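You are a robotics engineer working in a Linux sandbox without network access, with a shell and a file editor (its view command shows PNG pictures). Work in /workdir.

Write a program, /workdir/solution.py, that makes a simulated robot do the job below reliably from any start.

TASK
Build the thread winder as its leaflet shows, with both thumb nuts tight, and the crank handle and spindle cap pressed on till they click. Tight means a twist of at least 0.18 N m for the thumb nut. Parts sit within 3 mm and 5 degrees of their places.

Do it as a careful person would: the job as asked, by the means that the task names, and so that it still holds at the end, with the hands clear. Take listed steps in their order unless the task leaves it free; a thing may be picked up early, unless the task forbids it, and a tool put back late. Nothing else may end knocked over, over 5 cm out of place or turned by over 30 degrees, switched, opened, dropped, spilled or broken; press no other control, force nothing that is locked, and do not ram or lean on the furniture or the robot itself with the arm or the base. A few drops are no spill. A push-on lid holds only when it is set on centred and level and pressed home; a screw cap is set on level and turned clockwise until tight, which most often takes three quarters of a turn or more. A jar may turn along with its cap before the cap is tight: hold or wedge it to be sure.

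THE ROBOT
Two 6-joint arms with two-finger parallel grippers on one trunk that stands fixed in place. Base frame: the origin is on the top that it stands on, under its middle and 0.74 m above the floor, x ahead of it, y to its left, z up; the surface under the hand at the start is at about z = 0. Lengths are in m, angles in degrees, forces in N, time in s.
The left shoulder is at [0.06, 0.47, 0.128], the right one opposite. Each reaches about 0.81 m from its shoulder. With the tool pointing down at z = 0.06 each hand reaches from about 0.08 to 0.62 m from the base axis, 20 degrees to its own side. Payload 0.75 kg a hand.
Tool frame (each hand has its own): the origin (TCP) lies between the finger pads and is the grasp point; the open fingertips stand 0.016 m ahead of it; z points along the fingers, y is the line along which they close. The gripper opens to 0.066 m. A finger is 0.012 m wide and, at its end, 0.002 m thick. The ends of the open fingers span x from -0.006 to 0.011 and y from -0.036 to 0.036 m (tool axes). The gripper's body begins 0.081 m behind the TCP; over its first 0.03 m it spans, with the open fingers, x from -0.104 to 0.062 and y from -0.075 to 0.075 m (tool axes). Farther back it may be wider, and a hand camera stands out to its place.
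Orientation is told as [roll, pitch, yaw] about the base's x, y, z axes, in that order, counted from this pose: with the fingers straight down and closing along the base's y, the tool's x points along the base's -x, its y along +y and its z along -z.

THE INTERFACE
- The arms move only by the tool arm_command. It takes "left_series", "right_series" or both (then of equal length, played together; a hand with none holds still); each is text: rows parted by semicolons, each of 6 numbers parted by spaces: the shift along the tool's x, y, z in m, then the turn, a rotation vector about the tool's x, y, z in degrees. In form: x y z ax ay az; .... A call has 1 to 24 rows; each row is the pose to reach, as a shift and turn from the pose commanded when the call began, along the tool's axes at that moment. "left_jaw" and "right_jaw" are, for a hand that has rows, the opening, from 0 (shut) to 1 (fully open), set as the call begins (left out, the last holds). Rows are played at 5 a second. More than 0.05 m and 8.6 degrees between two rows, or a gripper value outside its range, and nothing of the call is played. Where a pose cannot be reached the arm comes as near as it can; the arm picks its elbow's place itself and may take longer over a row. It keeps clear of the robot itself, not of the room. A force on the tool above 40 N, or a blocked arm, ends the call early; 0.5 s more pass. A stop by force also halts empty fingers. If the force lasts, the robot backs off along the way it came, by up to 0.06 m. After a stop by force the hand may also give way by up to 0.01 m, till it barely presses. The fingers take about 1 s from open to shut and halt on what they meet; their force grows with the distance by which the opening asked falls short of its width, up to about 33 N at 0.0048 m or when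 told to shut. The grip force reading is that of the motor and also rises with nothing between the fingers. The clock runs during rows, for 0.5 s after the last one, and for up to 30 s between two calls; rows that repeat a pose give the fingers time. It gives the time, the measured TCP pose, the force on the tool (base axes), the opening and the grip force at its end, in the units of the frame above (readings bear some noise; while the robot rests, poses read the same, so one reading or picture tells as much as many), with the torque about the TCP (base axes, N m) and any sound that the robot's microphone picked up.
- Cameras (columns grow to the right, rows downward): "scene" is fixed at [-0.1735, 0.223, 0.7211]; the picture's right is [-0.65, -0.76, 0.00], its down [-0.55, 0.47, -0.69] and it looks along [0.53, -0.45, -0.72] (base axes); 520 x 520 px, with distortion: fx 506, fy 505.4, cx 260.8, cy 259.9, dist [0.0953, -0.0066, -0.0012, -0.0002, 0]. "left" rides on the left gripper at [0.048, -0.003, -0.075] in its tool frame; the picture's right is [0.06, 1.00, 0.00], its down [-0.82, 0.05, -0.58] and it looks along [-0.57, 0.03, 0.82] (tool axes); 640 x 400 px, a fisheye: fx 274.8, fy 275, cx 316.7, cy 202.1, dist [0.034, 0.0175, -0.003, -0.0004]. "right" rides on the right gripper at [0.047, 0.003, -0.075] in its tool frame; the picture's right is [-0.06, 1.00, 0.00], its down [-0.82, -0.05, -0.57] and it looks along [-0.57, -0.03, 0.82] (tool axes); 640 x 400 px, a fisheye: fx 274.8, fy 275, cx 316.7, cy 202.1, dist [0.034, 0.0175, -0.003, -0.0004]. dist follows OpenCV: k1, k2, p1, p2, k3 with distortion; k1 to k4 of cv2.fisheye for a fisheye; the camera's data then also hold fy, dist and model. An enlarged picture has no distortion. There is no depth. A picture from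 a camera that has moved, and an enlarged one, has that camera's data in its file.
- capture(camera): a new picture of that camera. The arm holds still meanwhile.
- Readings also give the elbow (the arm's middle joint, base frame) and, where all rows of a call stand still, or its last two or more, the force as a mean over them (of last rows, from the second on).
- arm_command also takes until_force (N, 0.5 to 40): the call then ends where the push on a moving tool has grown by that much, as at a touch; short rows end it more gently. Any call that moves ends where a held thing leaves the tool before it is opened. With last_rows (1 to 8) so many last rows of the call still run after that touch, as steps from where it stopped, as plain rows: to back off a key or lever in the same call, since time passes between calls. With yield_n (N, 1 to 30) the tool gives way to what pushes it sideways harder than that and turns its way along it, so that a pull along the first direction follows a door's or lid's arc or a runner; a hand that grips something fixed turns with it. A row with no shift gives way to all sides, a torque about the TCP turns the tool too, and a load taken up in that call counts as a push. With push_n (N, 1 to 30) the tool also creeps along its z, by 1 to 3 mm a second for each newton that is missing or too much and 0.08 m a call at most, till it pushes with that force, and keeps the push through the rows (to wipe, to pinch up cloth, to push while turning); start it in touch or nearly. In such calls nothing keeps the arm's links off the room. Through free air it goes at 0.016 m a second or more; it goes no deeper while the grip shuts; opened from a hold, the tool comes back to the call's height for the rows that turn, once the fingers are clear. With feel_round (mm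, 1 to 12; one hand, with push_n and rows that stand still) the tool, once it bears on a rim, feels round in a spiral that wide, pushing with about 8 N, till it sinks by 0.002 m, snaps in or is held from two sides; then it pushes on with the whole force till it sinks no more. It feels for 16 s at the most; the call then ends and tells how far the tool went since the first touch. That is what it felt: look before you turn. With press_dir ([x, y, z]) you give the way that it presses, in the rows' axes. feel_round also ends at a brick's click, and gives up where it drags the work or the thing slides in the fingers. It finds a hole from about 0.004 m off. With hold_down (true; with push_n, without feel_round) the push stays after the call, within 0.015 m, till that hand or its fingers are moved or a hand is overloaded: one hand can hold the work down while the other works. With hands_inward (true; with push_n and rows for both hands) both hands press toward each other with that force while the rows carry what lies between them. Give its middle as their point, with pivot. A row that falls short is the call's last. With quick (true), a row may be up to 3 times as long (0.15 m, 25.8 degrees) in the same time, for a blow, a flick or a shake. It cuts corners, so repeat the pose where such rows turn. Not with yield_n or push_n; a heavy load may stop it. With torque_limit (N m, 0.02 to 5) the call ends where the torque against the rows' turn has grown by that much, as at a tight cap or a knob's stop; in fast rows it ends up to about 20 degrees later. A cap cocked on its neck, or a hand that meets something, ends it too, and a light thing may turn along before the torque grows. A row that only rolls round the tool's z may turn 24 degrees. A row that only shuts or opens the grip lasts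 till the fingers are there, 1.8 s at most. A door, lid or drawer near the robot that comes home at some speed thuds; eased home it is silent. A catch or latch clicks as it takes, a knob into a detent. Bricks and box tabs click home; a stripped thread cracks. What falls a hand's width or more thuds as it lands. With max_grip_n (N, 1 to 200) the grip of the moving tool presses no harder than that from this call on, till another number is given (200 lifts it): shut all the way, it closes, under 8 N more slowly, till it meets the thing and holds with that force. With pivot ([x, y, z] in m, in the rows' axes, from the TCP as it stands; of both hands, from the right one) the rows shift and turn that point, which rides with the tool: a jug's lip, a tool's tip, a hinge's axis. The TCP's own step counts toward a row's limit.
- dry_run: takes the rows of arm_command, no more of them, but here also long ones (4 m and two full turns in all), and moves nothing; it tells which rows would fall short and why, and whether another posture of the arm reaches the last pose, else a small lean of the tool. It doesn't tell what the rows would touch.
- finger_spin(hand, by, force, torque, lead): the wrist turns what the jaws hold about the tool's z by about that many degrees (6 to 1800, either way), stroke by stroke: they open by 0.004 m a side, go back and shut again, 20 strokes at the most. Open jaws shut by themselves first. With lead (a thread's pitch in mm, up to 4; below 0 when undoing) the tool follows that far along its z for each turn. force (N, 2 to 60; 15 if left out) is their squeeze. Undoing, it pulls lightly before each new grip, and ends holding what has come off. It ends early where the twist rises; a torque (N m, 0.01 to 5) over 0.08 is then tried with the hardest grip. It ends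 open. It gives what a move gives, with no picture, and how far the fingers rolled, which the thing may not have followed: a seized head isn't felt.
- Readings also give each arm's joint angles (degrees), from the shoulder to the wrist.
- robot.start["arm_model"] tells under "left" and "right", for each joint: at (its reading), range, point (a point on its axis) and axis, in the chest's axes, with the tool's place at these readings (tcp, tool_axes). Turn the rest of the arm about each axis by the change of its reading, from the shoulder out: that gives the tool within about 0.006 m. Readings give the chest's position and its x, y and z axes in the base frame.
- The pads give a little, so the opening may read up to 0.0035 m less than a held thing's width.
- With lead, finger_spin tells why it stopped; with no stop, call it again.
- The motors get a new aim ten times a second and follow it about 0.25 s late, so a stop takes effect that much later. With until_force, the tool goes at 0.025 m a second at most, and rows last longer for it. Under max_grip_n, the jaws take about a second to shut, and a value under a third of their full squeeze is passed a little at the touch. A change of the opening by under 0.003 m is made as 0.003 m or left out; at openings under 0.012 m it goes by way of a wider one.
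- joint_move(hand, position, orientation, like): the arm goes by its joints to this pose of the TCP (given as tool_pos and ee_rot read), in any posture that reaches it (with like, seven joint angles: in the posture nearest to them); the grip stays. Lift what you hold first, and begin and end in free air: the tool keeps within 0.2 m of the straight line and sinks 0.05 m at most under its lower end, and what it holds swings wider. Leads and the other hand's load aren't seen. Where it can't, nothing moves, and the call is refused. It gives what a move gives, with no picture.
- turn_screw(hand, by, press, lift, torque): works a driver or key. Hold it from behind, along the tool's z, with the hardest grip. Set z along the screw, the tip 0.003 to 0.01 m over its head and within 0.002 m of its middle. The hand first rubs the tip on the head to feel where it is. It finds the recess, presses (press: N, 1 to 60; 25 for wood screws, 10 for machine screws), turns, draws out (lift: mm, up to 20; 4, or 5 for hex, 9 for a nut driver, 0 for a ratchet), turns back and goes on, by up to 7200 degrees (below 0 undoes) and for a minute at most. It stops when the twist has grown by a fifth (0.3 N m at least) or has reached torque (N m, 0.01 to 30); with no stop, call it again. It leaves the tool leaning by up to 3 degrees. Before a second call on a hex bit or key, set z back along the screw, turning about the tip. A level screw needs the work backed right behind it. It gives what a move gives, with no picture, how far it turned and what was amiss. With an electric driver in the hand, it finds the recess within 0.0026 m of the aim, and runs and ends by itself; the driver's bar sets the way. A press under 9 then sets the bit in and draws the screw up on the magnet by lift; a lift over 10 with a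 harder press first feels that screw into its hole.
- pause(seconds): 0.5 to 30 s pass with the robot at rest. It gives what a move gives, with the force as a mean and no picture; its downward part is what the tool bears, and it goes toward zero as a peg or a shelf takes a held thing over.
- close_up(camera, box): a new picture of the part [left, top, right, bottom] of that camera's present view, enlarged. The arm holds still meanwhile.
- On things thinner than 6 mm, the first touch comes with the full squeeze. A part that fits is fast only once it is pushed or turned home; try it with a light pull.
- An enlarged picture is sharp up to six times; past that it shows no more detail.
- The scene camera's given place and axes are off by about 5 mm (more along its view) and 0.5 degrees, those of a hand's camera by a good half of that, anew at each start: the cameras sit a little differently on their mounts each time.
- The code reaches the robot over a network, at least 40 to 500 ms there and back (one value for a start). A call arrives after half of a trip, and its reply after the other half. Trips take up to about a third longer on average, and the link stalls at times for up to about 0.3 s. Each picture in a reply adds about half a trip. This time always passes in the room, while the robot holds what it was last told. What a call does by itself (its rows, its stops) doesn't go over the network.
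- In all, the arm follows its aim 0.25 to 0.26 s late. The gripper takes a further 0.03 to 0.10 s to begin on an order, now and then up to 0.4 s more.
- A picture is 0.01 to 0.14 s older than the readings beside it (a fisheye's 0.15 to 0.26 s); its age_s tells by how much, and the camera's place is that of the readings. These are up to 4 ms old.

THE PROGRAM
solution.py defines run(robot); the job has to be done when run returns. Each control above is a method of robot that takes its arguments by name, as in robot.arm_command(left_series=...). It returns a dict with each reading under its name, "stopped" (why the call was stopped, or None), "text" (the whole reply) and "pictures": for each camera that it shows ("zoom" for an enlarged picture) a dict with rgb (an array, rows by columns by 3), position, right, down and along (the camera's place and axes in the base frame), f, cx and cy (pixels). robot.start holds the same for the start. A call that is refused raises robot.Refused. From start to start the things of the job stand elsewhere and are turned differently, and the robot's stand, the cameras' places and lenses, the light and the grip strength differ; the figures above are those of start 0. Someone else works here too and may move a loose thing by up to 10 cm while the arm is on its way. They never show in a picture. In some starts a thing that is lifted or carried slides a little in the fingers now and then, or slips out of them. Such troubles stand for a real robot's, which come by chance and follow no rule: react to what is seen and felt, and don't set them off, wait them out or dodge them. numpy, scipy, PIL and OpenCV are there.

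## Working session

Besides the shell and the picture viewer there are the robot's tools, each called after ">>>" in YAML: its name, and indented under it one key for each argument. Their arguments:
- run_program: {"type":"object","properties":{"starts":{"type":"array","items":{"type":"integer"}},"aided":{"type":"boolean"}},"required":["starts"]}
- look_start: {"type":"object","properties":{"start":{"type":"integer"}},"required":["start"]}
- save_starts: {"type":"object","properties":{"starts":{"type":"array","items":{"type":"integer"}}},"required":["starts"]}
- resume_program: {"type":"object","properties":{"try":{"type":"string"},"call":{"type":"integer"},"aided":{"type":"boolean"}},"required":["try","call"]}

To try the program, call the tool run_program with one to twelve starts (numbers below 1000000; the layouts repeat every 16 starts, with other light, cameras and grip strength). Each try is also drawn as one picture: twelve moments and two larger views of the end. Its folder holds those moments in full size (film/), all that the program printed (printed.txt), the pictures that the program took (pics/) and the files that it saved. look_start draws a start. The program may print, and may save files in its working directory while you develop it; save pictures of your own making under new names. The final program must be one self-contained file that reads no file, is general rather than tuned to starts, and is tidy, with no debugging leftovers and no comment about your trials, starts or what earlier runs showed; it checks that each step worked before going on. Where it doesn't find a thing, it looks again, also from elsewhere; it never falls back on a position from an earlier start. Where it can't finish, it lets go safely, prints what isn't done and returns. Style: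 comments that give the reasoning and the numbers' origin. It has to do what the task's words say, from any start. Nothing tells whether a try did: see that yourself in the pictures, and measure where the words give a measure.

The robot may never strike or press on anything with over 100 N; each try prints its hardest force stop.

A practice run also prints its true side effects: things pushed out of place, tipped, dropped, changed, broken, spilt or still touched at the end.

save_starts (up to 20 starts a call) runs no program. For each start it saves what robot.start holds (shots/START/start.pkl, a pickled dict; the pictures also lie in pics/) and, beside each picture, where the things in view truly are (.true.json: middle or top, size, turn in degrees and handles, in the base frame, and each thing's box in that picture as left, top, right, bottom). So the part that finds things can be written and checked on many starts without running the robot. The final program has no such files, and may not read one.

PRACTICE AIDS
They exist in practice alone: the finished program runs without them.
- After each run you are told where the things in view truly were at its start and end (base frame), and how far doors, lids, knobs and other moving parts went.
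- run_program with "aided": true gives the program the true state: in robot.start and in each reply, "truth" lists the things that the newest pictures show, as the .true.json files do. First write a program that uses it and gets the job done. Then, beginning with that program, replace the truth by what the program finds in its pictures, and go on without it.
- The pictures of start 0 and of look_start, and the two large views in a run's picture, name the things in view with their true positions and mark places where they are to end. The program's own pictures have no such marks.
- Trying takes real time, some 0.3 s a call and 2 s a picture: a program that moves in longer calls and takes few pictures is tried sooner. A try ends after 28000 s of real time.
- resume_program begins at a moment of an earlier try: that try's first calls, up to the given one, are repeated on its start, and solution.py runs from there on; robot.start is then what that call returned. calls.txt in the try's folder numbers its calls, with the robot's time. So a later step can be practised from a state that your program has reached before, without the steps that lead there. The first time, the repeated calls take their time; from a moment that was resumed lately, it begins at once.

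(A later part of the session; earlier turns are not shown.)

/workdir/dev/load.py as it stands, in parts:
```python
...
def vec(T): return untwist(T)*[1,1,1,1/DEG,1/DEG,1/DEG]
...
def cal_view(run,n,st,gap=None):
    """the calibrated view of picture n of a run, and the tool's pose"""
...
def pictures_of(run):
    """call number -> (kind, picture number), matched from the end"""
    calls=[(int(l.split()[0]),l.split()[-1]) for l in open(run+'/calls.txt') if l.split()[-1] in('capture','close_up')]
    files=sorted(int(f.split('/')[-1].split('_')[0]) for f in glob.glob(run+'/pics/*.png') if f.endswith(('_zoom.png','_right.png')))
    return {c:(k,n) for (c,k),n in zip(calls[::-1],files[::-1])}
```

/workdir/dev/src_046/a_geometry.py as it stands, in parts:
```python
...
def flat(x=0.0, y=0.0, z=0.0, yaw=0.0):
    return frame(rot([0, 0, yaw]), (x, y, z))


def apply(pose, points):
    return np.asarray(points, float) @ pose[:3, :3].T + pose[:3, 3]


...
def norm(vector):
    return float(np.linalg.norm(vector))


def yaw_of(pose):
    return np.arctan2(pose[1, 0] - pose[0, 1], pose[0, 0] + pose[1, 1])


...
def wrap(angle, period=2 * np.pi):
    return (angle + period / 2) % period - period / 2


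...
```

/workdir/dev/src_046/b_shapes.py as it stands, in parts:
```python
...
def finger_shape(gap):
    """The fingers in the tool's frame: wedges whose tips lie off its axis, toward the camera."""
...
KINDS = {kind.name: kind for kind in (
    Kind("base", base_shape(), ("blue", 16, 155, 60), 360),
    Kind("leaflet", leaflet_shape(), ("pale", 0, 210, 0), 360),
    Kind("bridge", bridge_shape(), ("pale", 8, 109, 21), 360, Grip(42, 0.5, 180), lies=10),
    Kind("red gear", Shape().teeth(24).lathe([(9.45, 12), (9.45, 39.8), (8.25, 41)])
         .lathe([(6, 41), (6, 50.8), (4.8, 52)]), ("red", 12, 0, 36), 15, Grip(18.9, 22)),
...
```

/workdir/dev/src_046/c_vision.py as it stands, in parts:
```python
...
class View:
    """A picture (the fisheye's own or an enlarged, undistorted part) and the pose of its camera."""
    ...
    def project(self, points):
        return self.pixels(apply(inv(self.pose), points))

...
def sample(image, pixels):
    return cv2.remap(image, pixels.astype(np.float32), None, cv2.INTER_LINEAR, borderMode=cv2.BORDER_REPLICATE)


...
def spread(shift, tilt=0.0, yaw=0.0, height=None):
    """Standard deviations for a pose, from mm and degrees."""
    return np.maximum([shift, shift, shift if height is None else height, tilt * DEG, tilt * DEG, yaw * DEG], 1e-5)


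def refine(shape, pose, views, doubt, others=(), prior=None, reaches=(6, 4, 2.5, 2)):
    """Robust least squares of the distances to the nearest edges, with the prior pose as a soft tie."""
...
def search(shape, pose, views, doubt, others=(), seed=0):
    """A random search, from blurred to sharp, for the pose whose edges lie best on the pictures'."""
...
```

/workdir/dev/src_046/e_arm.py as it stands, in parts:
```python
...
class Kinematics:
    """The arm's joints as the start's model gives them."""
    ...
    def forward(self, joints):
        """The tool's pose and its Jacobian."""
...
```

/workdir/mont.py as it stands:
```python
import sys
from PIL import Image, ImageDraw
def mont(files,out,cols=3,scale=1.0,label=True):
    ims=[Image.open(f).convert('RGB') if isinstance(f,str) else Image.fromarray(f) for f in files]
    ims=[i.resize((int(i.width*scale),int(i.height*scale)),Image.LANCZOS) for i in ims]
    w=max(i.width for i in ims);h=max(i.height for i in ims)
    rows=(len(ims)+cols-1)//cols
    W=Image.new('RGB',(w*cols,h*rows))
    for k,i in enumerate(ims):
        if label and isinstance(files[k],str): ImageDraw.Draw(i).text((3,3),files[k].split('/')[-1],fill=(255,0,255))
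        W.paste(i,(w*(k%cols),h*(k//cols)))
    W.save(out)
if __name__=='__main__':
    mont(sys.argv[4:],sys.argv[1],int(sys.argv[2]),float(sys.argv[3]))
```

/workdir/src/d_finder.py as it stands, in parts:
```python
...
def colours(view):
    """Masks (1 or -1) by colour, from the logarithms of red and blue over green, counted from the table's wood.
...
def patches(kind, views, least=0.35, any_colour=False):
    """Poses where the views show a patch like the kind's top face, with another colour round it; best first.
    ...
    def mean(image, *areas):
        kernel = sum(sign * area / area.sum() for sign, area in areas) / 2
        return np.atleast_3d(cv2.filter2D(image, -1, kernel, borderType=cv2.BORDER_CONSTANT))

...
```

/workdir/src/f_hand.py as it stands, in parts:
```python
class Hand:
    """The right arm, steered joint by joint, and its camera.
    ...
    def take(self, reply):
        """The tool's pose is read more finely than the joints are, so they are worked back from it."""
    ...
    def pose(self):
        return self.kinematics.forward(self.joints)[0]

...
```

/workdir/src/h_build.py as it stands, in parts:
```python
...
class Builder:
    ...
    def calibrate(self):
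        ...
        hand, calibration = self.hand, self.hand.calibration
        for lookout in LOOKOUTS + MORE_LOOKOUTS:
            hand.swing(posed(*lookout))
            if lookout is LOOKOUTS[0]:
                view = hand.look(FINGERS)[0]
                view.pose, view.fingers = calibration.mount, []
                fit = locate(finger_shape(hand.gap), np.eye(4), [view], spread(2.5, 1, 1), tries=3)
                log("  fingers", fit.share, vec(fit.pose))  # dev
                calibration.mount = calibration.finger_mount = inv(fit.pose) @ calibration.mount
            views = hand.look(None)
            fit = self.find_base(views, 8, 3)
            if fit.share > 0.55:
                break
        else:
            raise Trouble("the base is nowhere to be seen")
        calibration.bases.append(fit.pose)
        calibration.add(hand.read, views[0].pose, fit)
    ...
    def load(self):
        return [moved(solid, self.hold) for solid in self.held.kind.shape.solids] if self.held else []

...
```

```bash
cd /workdir; ls runs/047_start116/fits | sed -n '/^04[6-9]\|^05[0-4]/p' | tr '\n' ' '; sed -n 541,640p runs/047_start116/log.txt | grep -v "candidate\|route\|snap" | grep -A60 "survey" | sed 's/  */ /g' | cut -c1-150 | head -60; python3 mont.py /tmp/a.png 3 0.8 runs/047_start116/fits/048_0* runs/047_start116/fits/050_0* runs/047_start116/fits/051_0* runs/047_start116/fits/052_0* runs/047_start116/fits/053_0* runs/047_start116/fits/053_2*
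```

```text
046_0_thumb_nut.png 047_0_thumb_nut.png 048_0_thumb_nut.png 049_0_base.png 049_1_base.png 050_0_thumb_nut.png 051_0_base.png 051_1_base.png 052_0_thumb_nut.png 053_0_base.png 053_1_base.png 053_2_base.png 053_3_base.png 053_4_base.png 054_0_base.png 054_1_base.png 054_2_base.png 054_3_base.png 054_4_base.png 054_5_base.png 054_6_base.png 054_7_base.png 054_8_base.png  survey: missing ['core'] [('rest', 390.0, -190.0), ('leaflet', 502.0, -216.0), ('spool', 405.0, -479.0), ('crank', 237.0, -489.0), ('cap', 368.0, -40
 play 13 t 741.7 F [0.5, -1.7, 0.6] gap 66.0 off [-0.16 -0.66 -0.42 -0.18 0.04 -0.35] 
 play 20 t 748.7 F [-1.2, -0.9, -2.3] gap 66.0 off [ 0.07 -0.54 0.18 -0.06 -0.08 0.3 ] 
 play 20 t 755.8 F [-5.4, -7.0, -5.0] gap 66.0 off [-0.2 -0.7 0.47 0.01 -0.06 -0.61] 
 play 20 t 762.8 F [-2.9, -5.8, -4.1] gap 66.0 off [-0.05 -0.36 0.23 0.03 0.07 0.33] 
 fit base 1 share 0.46 n 2256 moved [ 0.02 -0.12 -0.2 -0.05 -0.07 -0.05] sd [0.15 0.14 0.35 0.09 0.09 0.07]
 survey: missing ['core'] [('rest', 390.0, -190.0), ('leaflet', 500.0, -216.0), ('spool', 403.0, -478.0), ('crank', 237.0, -489.0), ('cap', 367.0, -40
 stroke runs [(-166, 170)]
 play 16 t 801.5 F [2.2, 6.3, -0.2] gap 33.9 off [-0.01 0.19 -0.48 0.04 0.03 0.24] 
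 play 5 t 803.4 F [0.6, -0.7, 2.4] gap 33.9 off [ 0.02 -0.34 0.06 -0.02 -0.14 -0.01] 
 play 3 t 804.9 F [-1.3, -1.1, 1.9] gap 34.2 off [-0. -0.32 0.01 0.04 -0.02 -0.06] 
 play 3 t 806.5 F [-0.6, -0.4, 3.0] gap 34.2 off [-0. -0.32 0.01 0.04 -0.02 -0.06] 
 play 3 t 808.0 F [-2.7, -5.8, 1.4] gap 34.2 off [ 0.05 -0.3 -0.02 -0.06 0.04 0.04] 
 play 3 t 809.5 F [-2.0, -2.5, 4.2] gap 33.9 off [-0.01 -0.22 -0.14 0.06 0.25 -0.07] 
 play 3 t 811.0 F [-3.0, -5.4, 2.1] gap 33.9 off [ 0.02 -0.24 -0.12 0. 0.16 -0.02] 
 settle [0.96 0.91 0.91 0.89 0.82 0.89] sag [ 0. 0.48 0.54 0. -0. -0.01]
 play 22 t 816.6 F [3.2, 3.2, 9.1] gap 25.2 off [-0.21 -0.03 -0.54 -0.19 0.42 -0.73] 
 twist 570 0.25 gap 25.2 [-2.74 0.13 -2.83 -0.03 -0.23 -0.39]
 play 22 t 822.2 F [-2.4, 3.1, 7.2] gap 35.4 off [ 0.69 -0.02 -0.46 0.53 0.52 1.12] 
 play 3 t 823.8 F [-2.6, 0.2, 6.3] gap 35.7 off [ 0.7 -0.26 -0.05 0.54 -0.03 0.43] 
 play 3 t 825.4 F [-4.0, 0.1, 5.0] gap 35.7 off [ 0.67 -0.24 -0.09 0.6 0.07 0.08] 
 play 3 t 826.9 F [-4.4, -1.2, 5.3] gap 35.7 off [ 0.74 -0.26 -0.06 0.44 0.02 0.21] 
 settle [7.16 7.12 7.09] sag [ 0.63 0.33 0.51 0.47 -0.01 0.2 ]
 play 22 t 832.8 F [-3.3, 12.0, -0.1] gap 0.0 off [ 2.5 0.08 -0.94 0.79 -1.27 -1.06] 
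 TROUBLE thumb nut the fingers lost a thumb nut call 421
 TRUE MOVE base [ 257. -237. 33.] -> [ 258. -239. 33.] call 422
 TRUE MOVE green gear [ 257. -255. 68.] -> [ 256. -259. 68.] call 422
 TRUE MOVE bridge [ 263. -195. 37.] -> [ 261. -199. 37.] call 422
```

View /tmp/a.png

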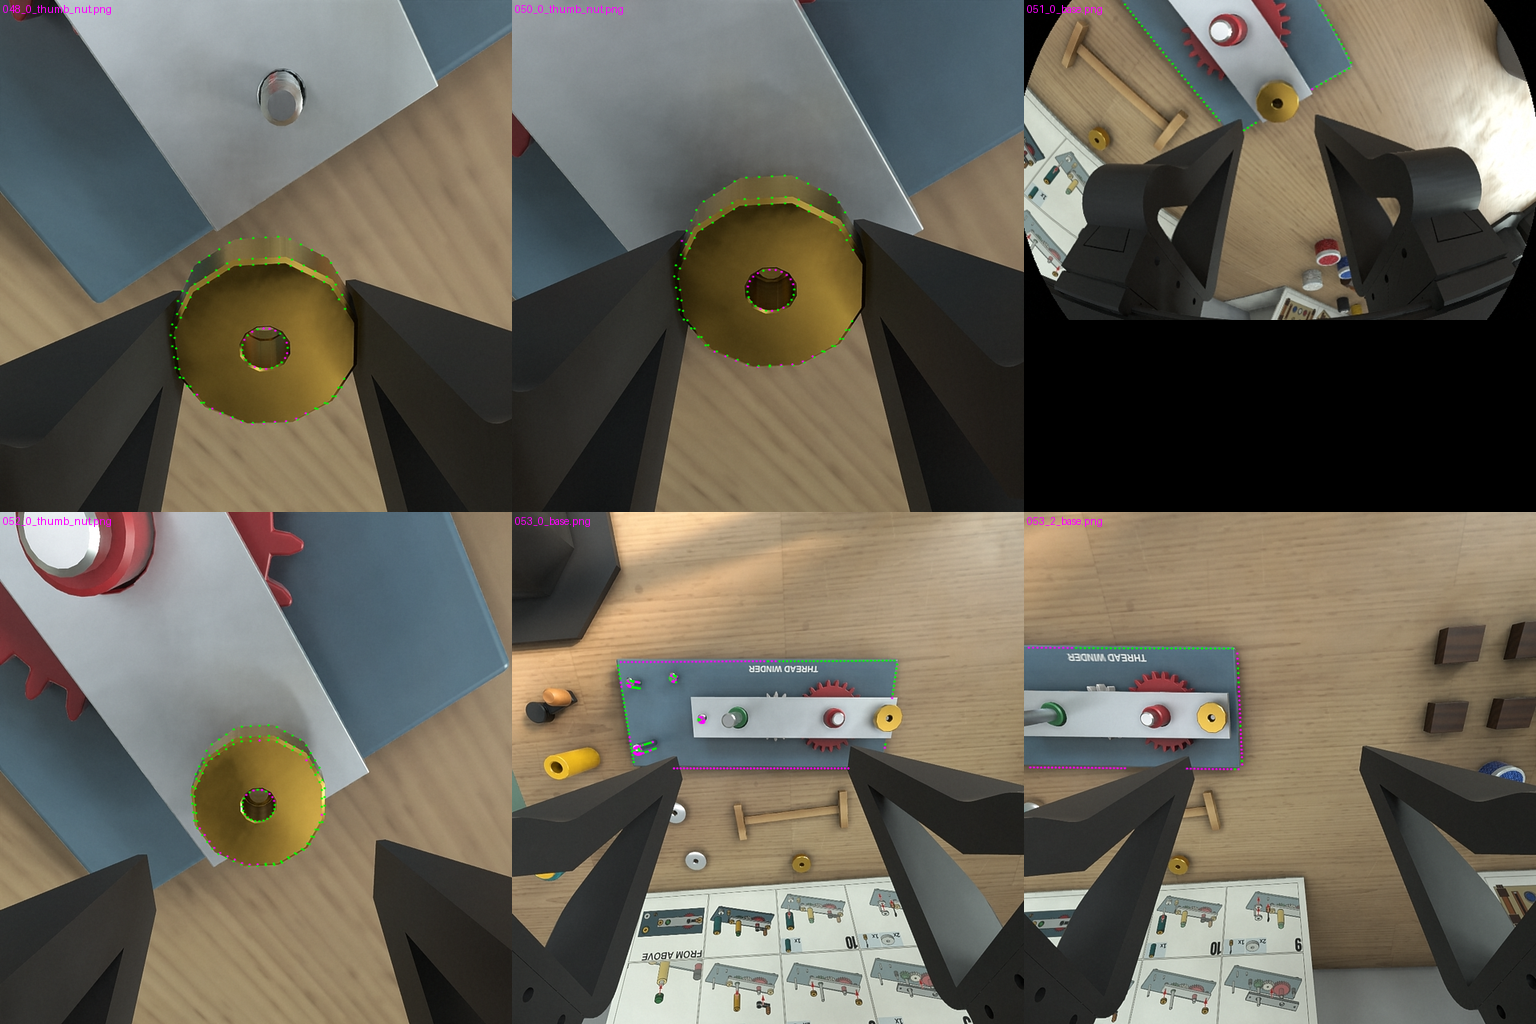

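```bash
cd /workdir; sed -n 1,62p runs/047_start116/log.txt | grep -v "play\|route\|snap" | sed 's/  */ /g' | cut -c1-170 | head -48; echo; for d in runs/04[567]_*; do echo -n "${d:5} "; grep -h -m1 "fingers " $d/log.txt | sed 's/  */ /g' | tr '\n' ' ' | cut -c1-70 | tr '\n' ' '; grep -h "calib share" $d/log.txt | awk '{printf "%s ",$3}'; grep -h -m1 "fit base" $d/log.txt | awk '{printf "| %s ",$5}';  grep -h "offsets" $d/log.txt | sed 's/  */ /g' | sed 's/mount.*//'; done
```

```text
 fingers 0.6153846153846154 [-2.61 -1.97 -0.84 0.12 -0.01 0.54]
 base [0.81 0.36]
 calib share 0.76 [-1.38 5.11 -1.09 0.17 -0.57 -0.32]
 look again 0.5225923979281377
 calib share 0.76 [ 5.89 4.51 0.29 0.64 -0.33 -0.03]
 calib share 0.79 [-2.92 -1.23 -0.33 0.87 0.45 -0.1 ]
 look again 0.5374162064325974
 calib share 0.80 [-3.16 -0.04 0.16 0.23 0.35 0.53]
 calib share 0.84 [ 2.08 1.47 -2.62 0.79 0.16 -0.02]
 offsets [-0.01 -0.15 -1.56 2.92 1.05 1.88] mount [-0.69 0.07 -1.21 0.08 -0.36 0.04]
 fit base 1 share 0.50 n 2879 moved [ 1.37 -0.86 -0.77 -0.07 0.19 0.68] sd [0.13 0.11 0.26 0.09 0.08 0.06]
 candidate leaflet 0.89 0.54 n 220 [ 502.28 -216.15 -0.57]
 candidate leaflet 0.52 0.52 n 192 [ 370.42 -174.79 -0.59]
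 candidate leaflet 0.52 0.54 n 159 [363.78 -91.53 -1.01]
 candidate leaflet 0.52 0.56 n 171 [ 366.09 -119.04 -0.89]
 candidate leaflet 0.48 0.38 n 157 [ 194.83 -252.33 0.16]
 candidate bridge 0.83 0.54 n 843 [ 387.01 -189.83 10.16]
 candidate bridge 0.63 0.41 n 570 [ 514.1 -317.17 9.4 ]
 candidate bridge 0.61 0.40 n 763 [ 383.2 -144.03 7.92]
 candidate bridge 0.56 0.50 n 513 [ 514.01 -267.6 8.25]
 candidate bridge 0.50 0.41 n 909 [ 394.29 -256.72 10.89]
 candidate red gear 0.90 0.81 n 902 [208.07 -3.16 2.66]
 candidate white gear 0.81 0.64 n 400 [382.05 15.17 -0.11]
 candidate white gear 0.40 0.41 n 600 [ 441.75 -329.85 -0.86]
 candidate white gear 0.38 0.32 n 563 [ 372.22 -347.08 -1.11]
 candidate green gear 0.76 0.66 n 429 [462.23 79.1 1.34]
 candidate green gear 0.47 0.30 n 541 [ 360.54 -402.08 -1.07]
 candidate spool 0.96 0.60 n 448 [ 404.66 -478.93 -1.88]
 candidate core 0.78 0.37 n 438 [ 427.64 -184.77 -0.65]
 candidate core 0.72 0.48 n 587 [ 294.89 -449.07 -2.2 ]
 candidate core 0.56 0.30 n 549 [ 420.45 -126.85 -0.81]
 candidate core 0.45 0.52 n 75 [ 417.54 -476.62 -1.25]
 candidate crank 0.78 0.62 n 644 [ 237.14 -489.41 -2.49]
 candidate crank 0.53 0.43 n 435 [446.57 1.4 -1.04]
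 candidate crank 0.48 0.22 n 353 [ 69.99 -367.96 -1.24]
 candidate crank 0.46 0.41 n 414 [327.42 -19.3 0.28]
 candidate crank 0.45 0.22 n 147 [ 338.87 -680.83 0.12]
 candidate cap 0.92 0.87 n 270 [ 367.49 -404.13 -2.47]
 candidate thumb nut 0.89 0.62 n 424 [ 447.73 -108.5 1.54]
 candidate thumb nut 0.88 0.65 n 428 [ 458.26 -176.51 0.95]
 candidate thread guide 0.73 0.75 n 507 [ 423.58 -394.29 -0.99]
 candidate tension disc 0.91 0.66 n 349 [ 451.75 -329.47 -1.04]
 candidate tension disc 0.85 0.59 n 347 [ 375.76 -347.92 -2.16]
 candidate sleeve 0.79 0.66 n 332 [329.2 -18.72 2.19]
 candidate sleeve 0.77 0.62 n 332 [447.93 1.12 -0.04]
 candidate sleeve 0.62 0.17 n 157 [ 331.55 -676.77 -0.39]
 candidate sleeve 0.51 0.22 n 182 [ 70.29 -362. -0.23]
 candidate sleeve 0.45 0.21 n 113 [ 350.74 -676.3 -0.12]

045_start100  fingers 0.9692307692307692 [-1.39 0.54 -1.62 -0.41 0.32 -0.02]  0.79 0.80 0.79 0.78 0.80 | 0.69  offsets [ 0. 0.08 -0.44 2.79 0.03 0.81] 
045_start101  fingers 0.9854014598540146 [-4.09 -2.26 3.48 -0.11 0.28 0.15]  0.77 0.78 0.71 0.72 0.81 | 0.72  offsets [-0. 0.11 -0.49 3.12 3.15 -3.82] 
045_start90  fingers 0.9496402877697842 [-5.2 -0.75 4.38 -0.43 0.28 0.1 ]  0.81 0.85 0.77 0.83 0.86 | 0.72  offsets [-0. 0.19 -0.51 1.93 -0.52 -1.86] 
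045_start91  fingers 0.9402985074626866 [-2.68 1.78 2.29 -0.49 0.19 -0.33]  0.70 0.69 0.69 0.70 0.75 | 0.67  offsets [ 0. 0.5 -0.42 -3.71 -0.24 0.63] 
045_start92  fingers 0.984251968503937 [ 0.12 -0.68 -0.54 -0.4 0.26 -0.39]  0.78 0.82 0.76 0.80 0.81 | 0.66  offsets [-0. 0.03 0.02 1.24 -0.57 -2.61] 
045_start93  fingers 0.9635036496350365 [-3.66 -0.21 3.77 0.1 -0.05 -0.09]  0.80 0.79 0.77 0.79 0.83 | 0.65  offsets [-0.01 0.4 -0.12 -1.95 0.01 0.5 ] 
045_start94  fingers 0.9765625 [-0.69 1.72 -2.09 -0.38 0.21 0.05]  0.78 0.70 0.76 0.75 0.82 | 0.74  offsets [ 0. 0.2 -0.02 -1.12 -2.38 0.43] 
045_start95  fingers 0.9922480620155039 [-1.77 -2.2 -0.49 0.04 0.08 0.16]  0.77 0.81 0.78 0.86 0.81 | 0.71  offsets [ 0. 0.49 -0.47 -0.48 0.42 -1.28] 
045_start96  fingers 0.9761904761904762 [-1.37 1.11 -4.02 0.16 0.24 -0.31]  0.83 0.84 0.82 0.80 0.83 | 0.74  offsets [ 0. 0.35 -0.49 -3.97 -0.21 -1.47] 
045_start97  fingers 0.9838709677419355 [ 1.54 -0.53 -3.64 -0.08 0.2 -0.14]  0.79 0.83 0.82 0.81 0.84 | 0.66  offsets [-0. -0.19 0. 5.96 0.21 -3.25] 
045_start98  fingers 0.9402985074626866 [-3.32 -1.27 0.53 -0.06 -0.24 -0.27]  0.80 0.77 0.82 0.77 0.82 | 0.67  offsets [-0. 0.19 -0.06 -1.89 -1.2 -3.07] 
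045_start99  fingers 0.9758064516129032 [ 1.04 2.7 -3.8 -0.42 0.26 -0.53]  0.79 0.77 0.75 0.78 0.80 | 0.69  offsets [ 0. 0.31 -0.41 -1.36 0.37 -0.7 ] 
046_start102  fingers 0.9852941176470589 [-2.97 -6.35 5.58 -0.19 -0.01 0.14]  0.77 0.70 0.73 0.71 0.82 | 0.68  offsets [ 0. 0.28 -0.14 -1.65 1.39 -2.01] 
046_start103  fingers 0.9844961240310077 [ 1.05 -1.47 -0.08 -0.2 0.08 -0.09]  0.79 0.76 0.79 0.74 0.81 | 0.67  offsets [-0.01 0.59 -1.06 -1.72 -0.8 -1.03] 
046_start104  fingers 0.9347826086956522 [-6.14 2.11 3.06 0.06 0.17 -0.27]  0.80 0.81 0.82 0.77 0.84 | 0.68  offsets [ 0. 0.21 -0.46 1.73 -0.07 -0.18] 
046_start105  fingers 0.9626865671641791 [-1.49 0.24 2.72 -0.24 0.19 -0.48]  0.76 0.77 0.75 0.74 0.83 | 0.66  offsets [ 0. 0.5 -0.38 -0.59 -1.04 1.29] 
046_start106  fingers 0.9577464788732394 [-7.82 1.22 7.89 -0.54 -0.26 -0.14]  0.81 0.81 0.77 0.77 0.85 | 0.71  offsets [-0. 0.24 -0.59 1.96 -0.48 -1.88] 
046_start107  fingers 0.9565217391304348 [-6.95 -1.93 2.54 -0.1 -0.4 -0.1 ]  0.76 0.72 0.70 0.74 0.83 | 0.72  offsets [ 0. 0.49 -0.42 -3.68 -0.26 0.57] 
046_start108  fingers 0.9642857142857143 [-5.82 0.91 5.92 -0.18 0.63 -0.47]  0.78 0.79 0.80 0.76 0.81 | 0.68  offsets [-0. -0.04 0.12 1.18 -0.58 -2.58] 
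046_start109  fingers 0.9705882352941176 [-4.99 2.45 2.95 -0.51 0.17 -0.22]  0.75 0.74 0.73 0.73 0.81 | 0.61  offsets [-0. 0.34 -0.12 -1.93 0.02 0.53] 
046_start110  fingers 0.9612403100775194 [-1.65 -1.08 -1.64 -0.22 0.25 -0.4 ]  0.80 0.77 0.78 0.77 0.82 | 0.68  offsets [ 0. 0.21 -0.12 -1.04 -2.39 0.43] 
046_start111  fingers 0.9492753623188406 [-3.45 -0.69 4.89 -0.26 -0.19 -0.01]  0.77 0.75 0.75 0.77 0.81 | 0.67  offsets [-0. 0.36 -0.43 -0.61 0.4 -1.27] 
046_start93  fingers 0.9635036496350365 [-3.66 -0.21 3.77 0.1 -0.05 -0.09]  0.80 0.82 0.78 0.80 0.84 | 0.61  offsets [-0.01 0.48 -0.2 -1.99 0.02 0.49] 
046_start99  fingers 0.9758064516129032 [ 1.04 2.7 -3.8 -0.43 0.26 -0.53]  0.81 0.76 0.74 0.78 0.82 | 0.67  offsets [ 0. 0.32 -0.42 -1.41 0.36 -0.71] 
047_start102  fingers 0.9852941176470589 [-2.97 -6.35 5.58 -0.19 -0. 0.14]  0.75 0.72 0.75 0.71 0.80 | 0.67  offsets [ 0. 0.22 -0.09 -1.73 1.35 -1.97] 
047_start112  fingers 0.9568345323741008 [-6.97 1.76 4.76 -0.08 -0.37 0. ]  0.76 0.78 0.79 0.76 0.82 | 0.71  offsets [ 0. 0.35 -0.49 -3.95 -0.19 -1.41] 
047_start113  fingers 0.9375 [ 2.7 0.91 -0.42 -0.11 0.25 -0.25]  0.78 0.77 0.79 0.76 0.78 | 0.62  offsets [ 0. -0.22 0.02 5.91 0.19 -3.24] 
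047_start114  fingers 0.9689922480620154 [-2.36 0.63 -1.69 -0. -0.28 0.01]  0.83 0.81 0.79 0.77 0.81 | 0.69  offsets [-0. 0.29 -0.12 -1.88 -1.18 -3.02] 
047_start115  fingers 0.9703703703703703 [-4.69 -3.06 1.79 0.06 0.22 -0.05]  0.80 0.77 0.79 0.73 0.84 | 0.70  offsets [ 0. 0.28 -0.41 -1.38 0.41 -0.59] 
047_start116  fingers 0.6153846153846154 [-2.61 -1.97 -0.84 0.12 -0.01 0.54]  0.76 0.76 0.79 0.80 0.84 | 0.50  offsets [-0.01 -0.15 -1.56 2.92 1.05 1.88] 
047_start117  fingers 0.9841269841269841 [ 1.78 -1.18 -1.36 -0.26 0.31 -0.09]  0.75 0.75 0.77 0.77 0.76 | 0.74  offsets [-0.01 0.23 -0.62 3.21 3.22 -3.98] 
047_start118  fingers 0.9710144927536232 [-4.12 -1.69 5.05 -0.21 -0.14 -0.16]  0.80 0.78 0.77 0.76 0.83 | 0.65  offsets [-0. 0.19 0. -1.78 1.28 -2.1 ] 
047_start119  fingers 1.0 [ 2.3 -1.24 -4.9 -0.26 0.16 -0.55]  0.85 0.79 0.80 0.79 0.82 | 0.72  offsets [-0. 0.66 -1.06 -1.84 -0.84 -1.17] 
047_start120  fingers 0.9637681159420289 [-5.29 2.76 3.55 -0.16 0.24 -0.27]  0.78 0.77 0.75 0.76 0.81 | 0.63  offsets [ 0.01 0.2 -0.46 1.7 -0.08 -0.09] 
047_start121  fingers 0.9635036496350365 [-4.7 -2.92 4.12 0.32 0.2 -0.15]  0.77 0.78 0.77 0.74 0.83 | 0.70  offsets [-0. 0.39 -0.27 -0.62 -1.11 1.25] 
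047_start99  fingers 0.9758064516129032 [ 1.04 2.7 -3.8 -0.42 0.26 -0.53]  0.81 0.79 0.74 0.76 0.80 | 0.69  offsets [ 0. 0.28 -0.37 -1.37 0.33 -0.73] 
```

```bash
cd /workdir; cat > /tmp/t4.py <<'E'
exec(open('/workdir/dev/load.py').read())
import os
rows=[]
for run in sorted(glob.glob('runs/04[2-7]_*')):
    if not os.path.exists(run+'/state0.pkl'): continue
    st=pickle.load(open(run+'/state0.pkl','rb'))
    f=sorted(glob.glob(run+'/pics/*_zoom.png'))[0];j=json.load(open(f[:-4]+'.json'));j['rgb']=cv2.imread(f)[...,::-1].copy();v=View(j)
    h=Hand.__new__(Hand);h.kinematics=Kinematics(st['start'],'right');h.clicks=0;h.take(st['start'])
    v.pose=inv(h.kinematics.forward(h.read)[0])@View(st['start']['pictures']['right']).pose;v.fingers=[]
    sh=finger_shape(66);out=[]
    for doubt in (spread(2.5,1,1),spread(4,0.7,0.7)):
        fits=[refine(sh,search(sh,np.eye(4),[v],doubt,(),s),[v],doubt,(),np.eye(4)) for s in range(6)]
        out.append(np.array([f.share for f in fits]))
    b=max(fits,key=lambda f:f.share);rows.append(np.r_[vec(b.pose),b.share,(out[0]>0.88).mean(),(out[1]>0.88).mean()])
    if min(out[0].min(),out[1].min())<0.88: print(run[5:],out[0],out[1],vec(b.pose))
rows=np.array(rows);print(len(rows),'mean',rows.mean(0),'\nsd',rows.std(0),'\nmin',rows.min(0),'\nmax',rows.max(0))
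E
python3 /tmp/t4.py
```

```text
044_start86 [0.57 0.49 0.95 0.69 0.95 0.95] [0.95 0.95 0.95 0.95 0.95 0.95] [-6.52  0.73  5.17 -0.12 -0.09 -0.24]
046_start102 [0.53 0.99 0.54 0.55 0.53 0.61] [0.99 0.99 0.99 0.99 0.99 0.99] [-2.97 -6.35  5.58 -0.19 -0.01  0.14]
046_start106 [0.62 0.64 0.96 0.58 0.59 0.59] [0.96 0.96 0.96 0.96 0.96 0.96] [-7.82  1.22  7.91 -0.52 -0.26 -0.14]
046_start108 [0.69 0.69 0.96 0.68 0.68 0.63] [0.96 0.96 0.96 0.96 0.96 0.96] [-5.89  0.91  6.09 -0.16  0.61 -0.46]
047_start102 [0.53 0.99 0.54 0.55 0.53 0.61] [0.99 0.99 0.99 0.99 0.99 0.99] [-2.97 -6.35  5.58 -0.19 -0.01  0.14]
047_start112 [0.58 0.6  0.96 0.6  0.96 0.96] [0.96 0.96 0.96 0.96 0.96 0.96] [-7.04  1.76  4.93 -0.07 -0.35  0.01]
047_start116 [0.61 0.62 0.6  0.6  0.62 0.67] [0.96 0.96 0.96 0.95 0.95 0.96] [-6.7   0.25  8.1  -0.29 -0.08 -0.28]
60 mean [-2.34 -0.34  1.08 -0.18  0.08 -0.18  0.97  0.91  1.  ] 
sd [2.81 1.99 3.43 0.2  0.22 0.19 0.01 0.25 0.  ] 
min [-7.82 -6.35 -5.11 -0.53 -0.38 -0.55  0.94  0.    1.  ] 
max [4.42 2.76 8.1  0.31 0.61 0.19 1.   1.   1.  ]
```

```bash
cd /workdir; cat > /tmp/t5.py <<'E'
exec(open('/workdir/dev/load.py').read())
import os,re
def log(*a): pass
rows=[]
for run in sorted(glob.glob('runs/04[4-7]_*')):
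    st=pickle.load(open(run+'/state0.pkl','rb'));P=pictures_of(run)
    n=[v[1] for c,v in sorted(P.items()) if v[0]=='capture'][0]
    st['cal']['offsets']=np.zeros(6);st['cal']['mount']=st['cal']['finger_mount']
    v,tool=cal_view(run,n,st,66);k=KINDS['base'];pose=patches(k,[v],0.25)[0][1]
    d=spread(16,3,3,4.8)
    fits=[[refine(k.shape,search(k.shape,pose@flat(yaw=t),[v],d,(),s),[v],d,(),pose@flat(yaw=t)) for s in range(2)] for t in (0,np.pi)]
    true=st['cal']['bases'][0];i=int(abs(wrap(yaw_of(inv(true)@pose)))>1.5)
    rows.append([f.share for f in fits[i]]+[f.share for f in fits[1-i]])
rows=np.array(rows);print(len(rows));print(np.percentile(rows,[0,5,50,95,100],axis=0));m=rows[:,:2].max(1)-rows[:,2:].max(1);print('margin',np.sort(m)[:10]);m=rows[:,0]-rows[:,2:].max(1);print('margin first seed',np.sort(m)[:10])
T=[];E=[];S=[]
for run in sorted(glob.glob('runs/04[4-7]_*')):
    if run.endswith('116'): continue
    L=open(run+'/log.txt').read()
    for a,b,g,e in re.findall(r'twist (\d+) (\S+) gap (\S+) \[(.*?)\]',L):
        e=np.fromstring(e,sep=' ');E.append((np.hypot(*e[:2]),e[2]))
        if int(a)<1900: T.append(float(b))
    for blk in L.split('stroke runs')[1:]:
        S+=[float(x.split()[-1]) for x in re.findall(r'settle \[(.*?)\]',blk.split('  tight')[0])]
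print('twist',np.percentile(T,[0,1,50,99,100]),'\nerr',np.percentile(E,[0,1,50,99,100],axis=0).T,'\nsettle',np.percentile(S,[50,99,100]))
E
python3 /tmp/t5.py
```

```text
Traceback (most recent call last):
  File "/tmp/t5.py", line 9, in <module>
    v,tool=cal_view(run,n,st,66);k=KINDS['base'];pose=patches(k,[v],0.25)[0][1]
                                                      ~~~~~~~~~~~~~~~~~~~^^^
IndexError: list index out of range
```

```bash
cd /workdir; python3 - <<'E'
s=open('/tmp/t5.py').read()
s=s.replace("k=KINDS['base'];pose=patches(k,[v],0.25)[0][1]","k=KINDS['base'];ps=patches(k,[v],0.25)\n    if not ps: print('none',run,n,v.size,v.pose[:3,3]);continue\n    pose=ps[0][1]")
open('/tmp/t5.py','w').write(s)
E
python3 /tmp/t5.py; ls runs/047_start116/pics | head -12 | tr '\n' ' '
```

```text
none runs/044_start82 7 [640 400] [ 243.96 -218.27  356.28]
47
[[0.75 0.75 0.37 0.36]
 [0.76 0.76 0.38 0.38]
 [0.8  0.81 0.42 0.42]
 [0.84 0.84 0.48 0.48]
 [0.85 0.84 0.55 0.56]]
margin [0.2  0.31 0.31 0.31 0.32 0.32 0.32 0.33 0.34 0.35]
margin first seed [0.2  0.31 0.31 0.31 0.31 0.32 0.32 0.33 0.33 0.35]
twist [0.01 0.05 0.14 0.22 0.25] 
err [[ 0.01  0.07  0.54  1.81  2.71]
 [-3.03 -2.32 -0.49  0.95  1.96]] 
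settle [0.67 1.82 2.77]
000_left.json 000_left.png 000_right.json 000_right.png 000_scene.json 000_scene.png 004_zoom.json 004_zoom.png 007_right.json 007_right.png 012_right.json 012_right.png 
```

```bash
cd /workdir; head -8 runs/044_start82/log.txt | cut -c1-150; cat > /tmp/t6.py <<'E'
exec(open('/workdir/dev/load.py').read())
run='runs/044_start82';st=pickle.load(open(run+'/state0.pkl','rb'));st['cal']['offsets']=np.zeros(6);st['cal']['mount']=st['cal']['finger_mount']
v,tool=cal_view(run,7,st,66);c=colours(v)
t=c['any'];print('tint on base',t[150:170,250:270].mean((0,1)),t[150:170,400:420].mean((0,1)))
cv2.imwrite('/tmp/a.png',np.hstack([v.rgb[...,::-1],np.dstack([np.uint8(127+127*c['blue'])]*3)]))
sc=[]
for run in sorted(glob.glob('runs/04[2-7]_*')):
    st=pickle.load(open(run+'/state0.pkl','rb'));st['cal']['offsets']=np.zeros(6);st['cal']['mount']=st['cal']['finger_mount']
    v,tool=cal_view(run,7,st,66);k=KINDS['base']
    a=patches(k,[v],0.0);b=patches(k,[v],0.0,True);true=st['cal']['bases'][0]
    px=v.project(apply(true,[(x,y,16) for x in range(-140,141,20) for y in (-15,15,45)]));tint=np.median(sample(colours(v)['any'],px[None])[0],axis=0)
    rank=[i for i,(s,p) in enumerate(b) if norm((p-true)[:2,3])<35]
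    sc.append((round(float(a[0][0]),2) if a else 0,run[5:],tint.round(2).tolist(),rank[:1]))
for s in sorted(sc)[:6]: print(s)
T=np.array([s[2] for s in sc]);print(T.min(0),T.max(0));print([s[3] for s in sc])
E
python3 /tmp/t6.py
```

```text
  fingers 0.9632352941176471 [-2.19  0.16  3.2  -0.54 -0.09 -0.27]
  base []
  base []
  base [0.81 0.43]
  calib share 0.73 [-1.45 11.03  3.35  0.55  0.79 -0.18]
  calib share 0.82 [-2.49  1.62 -0.03 -0.04  0.22  0.01]
  calib share 0.79 [-0.16  0.41 -0.39  0.52  0.5  -0.01]
  calib share 0.81 [-0.66 -0.3   1.07  0.59  0.02  0.03]
tint on base [-0.1   0.15  0.03] [-0.02  0.09 -0.41]Traceback (most recent call last):
  File "/tmp/t6.py", line 9, in <module>
    v,tool=cal_view(run,7,st,66);k=KINDS['base']
           ~~~~~~~~^^^^^^^^^^^^^
  File "<string>", line 41, in cal_view
IndexError: list index out of range
```

View /tmp/a.png

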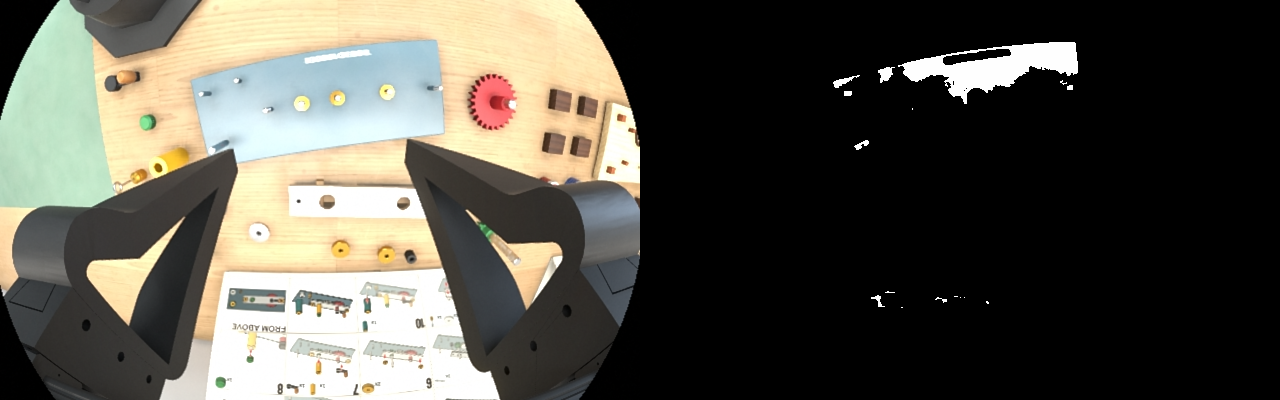

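```bash
cd /workdir; cat > /tmp/t6.py <<'E'
exec(open('/workdir/dev/load.py').read())
sc=[]
for run in sorted(glob.glob('runs/04[2-7]_*')):
    st=pickle.load(open(run+'/state0.pkl','rb'));st['cal']['offsets']=np.zeros(6);st['cal']['mount']=st['cal']['finger_mount']
    n=min(int(f.split('/')[-1][:3]) for f in glob.glob(run+'/pics/0[0-3]*_right.png') if '000_' not in f)
    v,tool=cal_view(run,n,st,66);k=KINDS['base']
    a=patches(k,[v],0.0);b=patches(k,[v],0.0,True);true=st['cal']['bases'][0]
    px=v.project(apply(true,[(x,y,16) for x in range(-140,141,20) for y in (-15,15,45)]));tint=np.median(sample(colours(v)['any'],px[None])[0],axis=0)
    rank=[(i,round(float(s),2)) for i,(s,p) in enumerate(b) if norm((p-true)[:2,3])<35]
    sc.append((round(float(a[0][0]),2) if a else 0,run[5:],[round(float(x),2) for x in tint],rank[:1]))
for s in sorted(sc)[:8]: print(s)
T=np.array([s[2] for s in sc]);print(T.min(0),T.max(0));print(sorted([s[3] for s in sc])[::4],sorted([s[3] for s in sc])[-8:])
E
python3 /tmp/t6.py
```

```text
(0.25, '044_start82', [-0.18, 0.25, 0.01], [(0, 0.7)])
(0.73, '047_start116', [-0.34, 0.33, -0.08], [(0, 0.58)])
(0.78, '042_start68', [-0.28, 0.28, -0.01], [(0, 0.64)])
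(0.78, '043_start74', [-0.36, 0.33, -0.06], [(0, 0.59)])
(0.78, '043_start76', [-0.31, 0.29, -0.04], [(0, 0.58)])
(0.78, '046_start106', [-0.31, 0.29, -0.02], [(0, 0.62)])
(0.78, '047_start113', [-0.35, 0.31, -0.02], [])
(0.78, '047_start117', [-0.37, 0.32, -0.03], [(0, 0.62)])
[-0.38  0.25 -0.1 ] [-0.18  0.33  0.01]
[[], [(0, 0.58)], [(0, 0.62)], [(0, 0.63)], [(0, 0.67)], [(0, 0.69)], [(0, 0.69)], [(0, 0.7)], [(0, 0.71)], [(0, 0.72)], [(0, 0.73)], [(0, 0.73)], [(0, 0.74)], [(0, 0.75)], [(0, 0.76)]] [[(0, 0.75)], [(0, 0.75)], [(0, 0.75)], [(0, 0.76)], [(0, 0.76)], [(0, 0.77)], [(0, 0.77)], [(0, 0.77)]]
```

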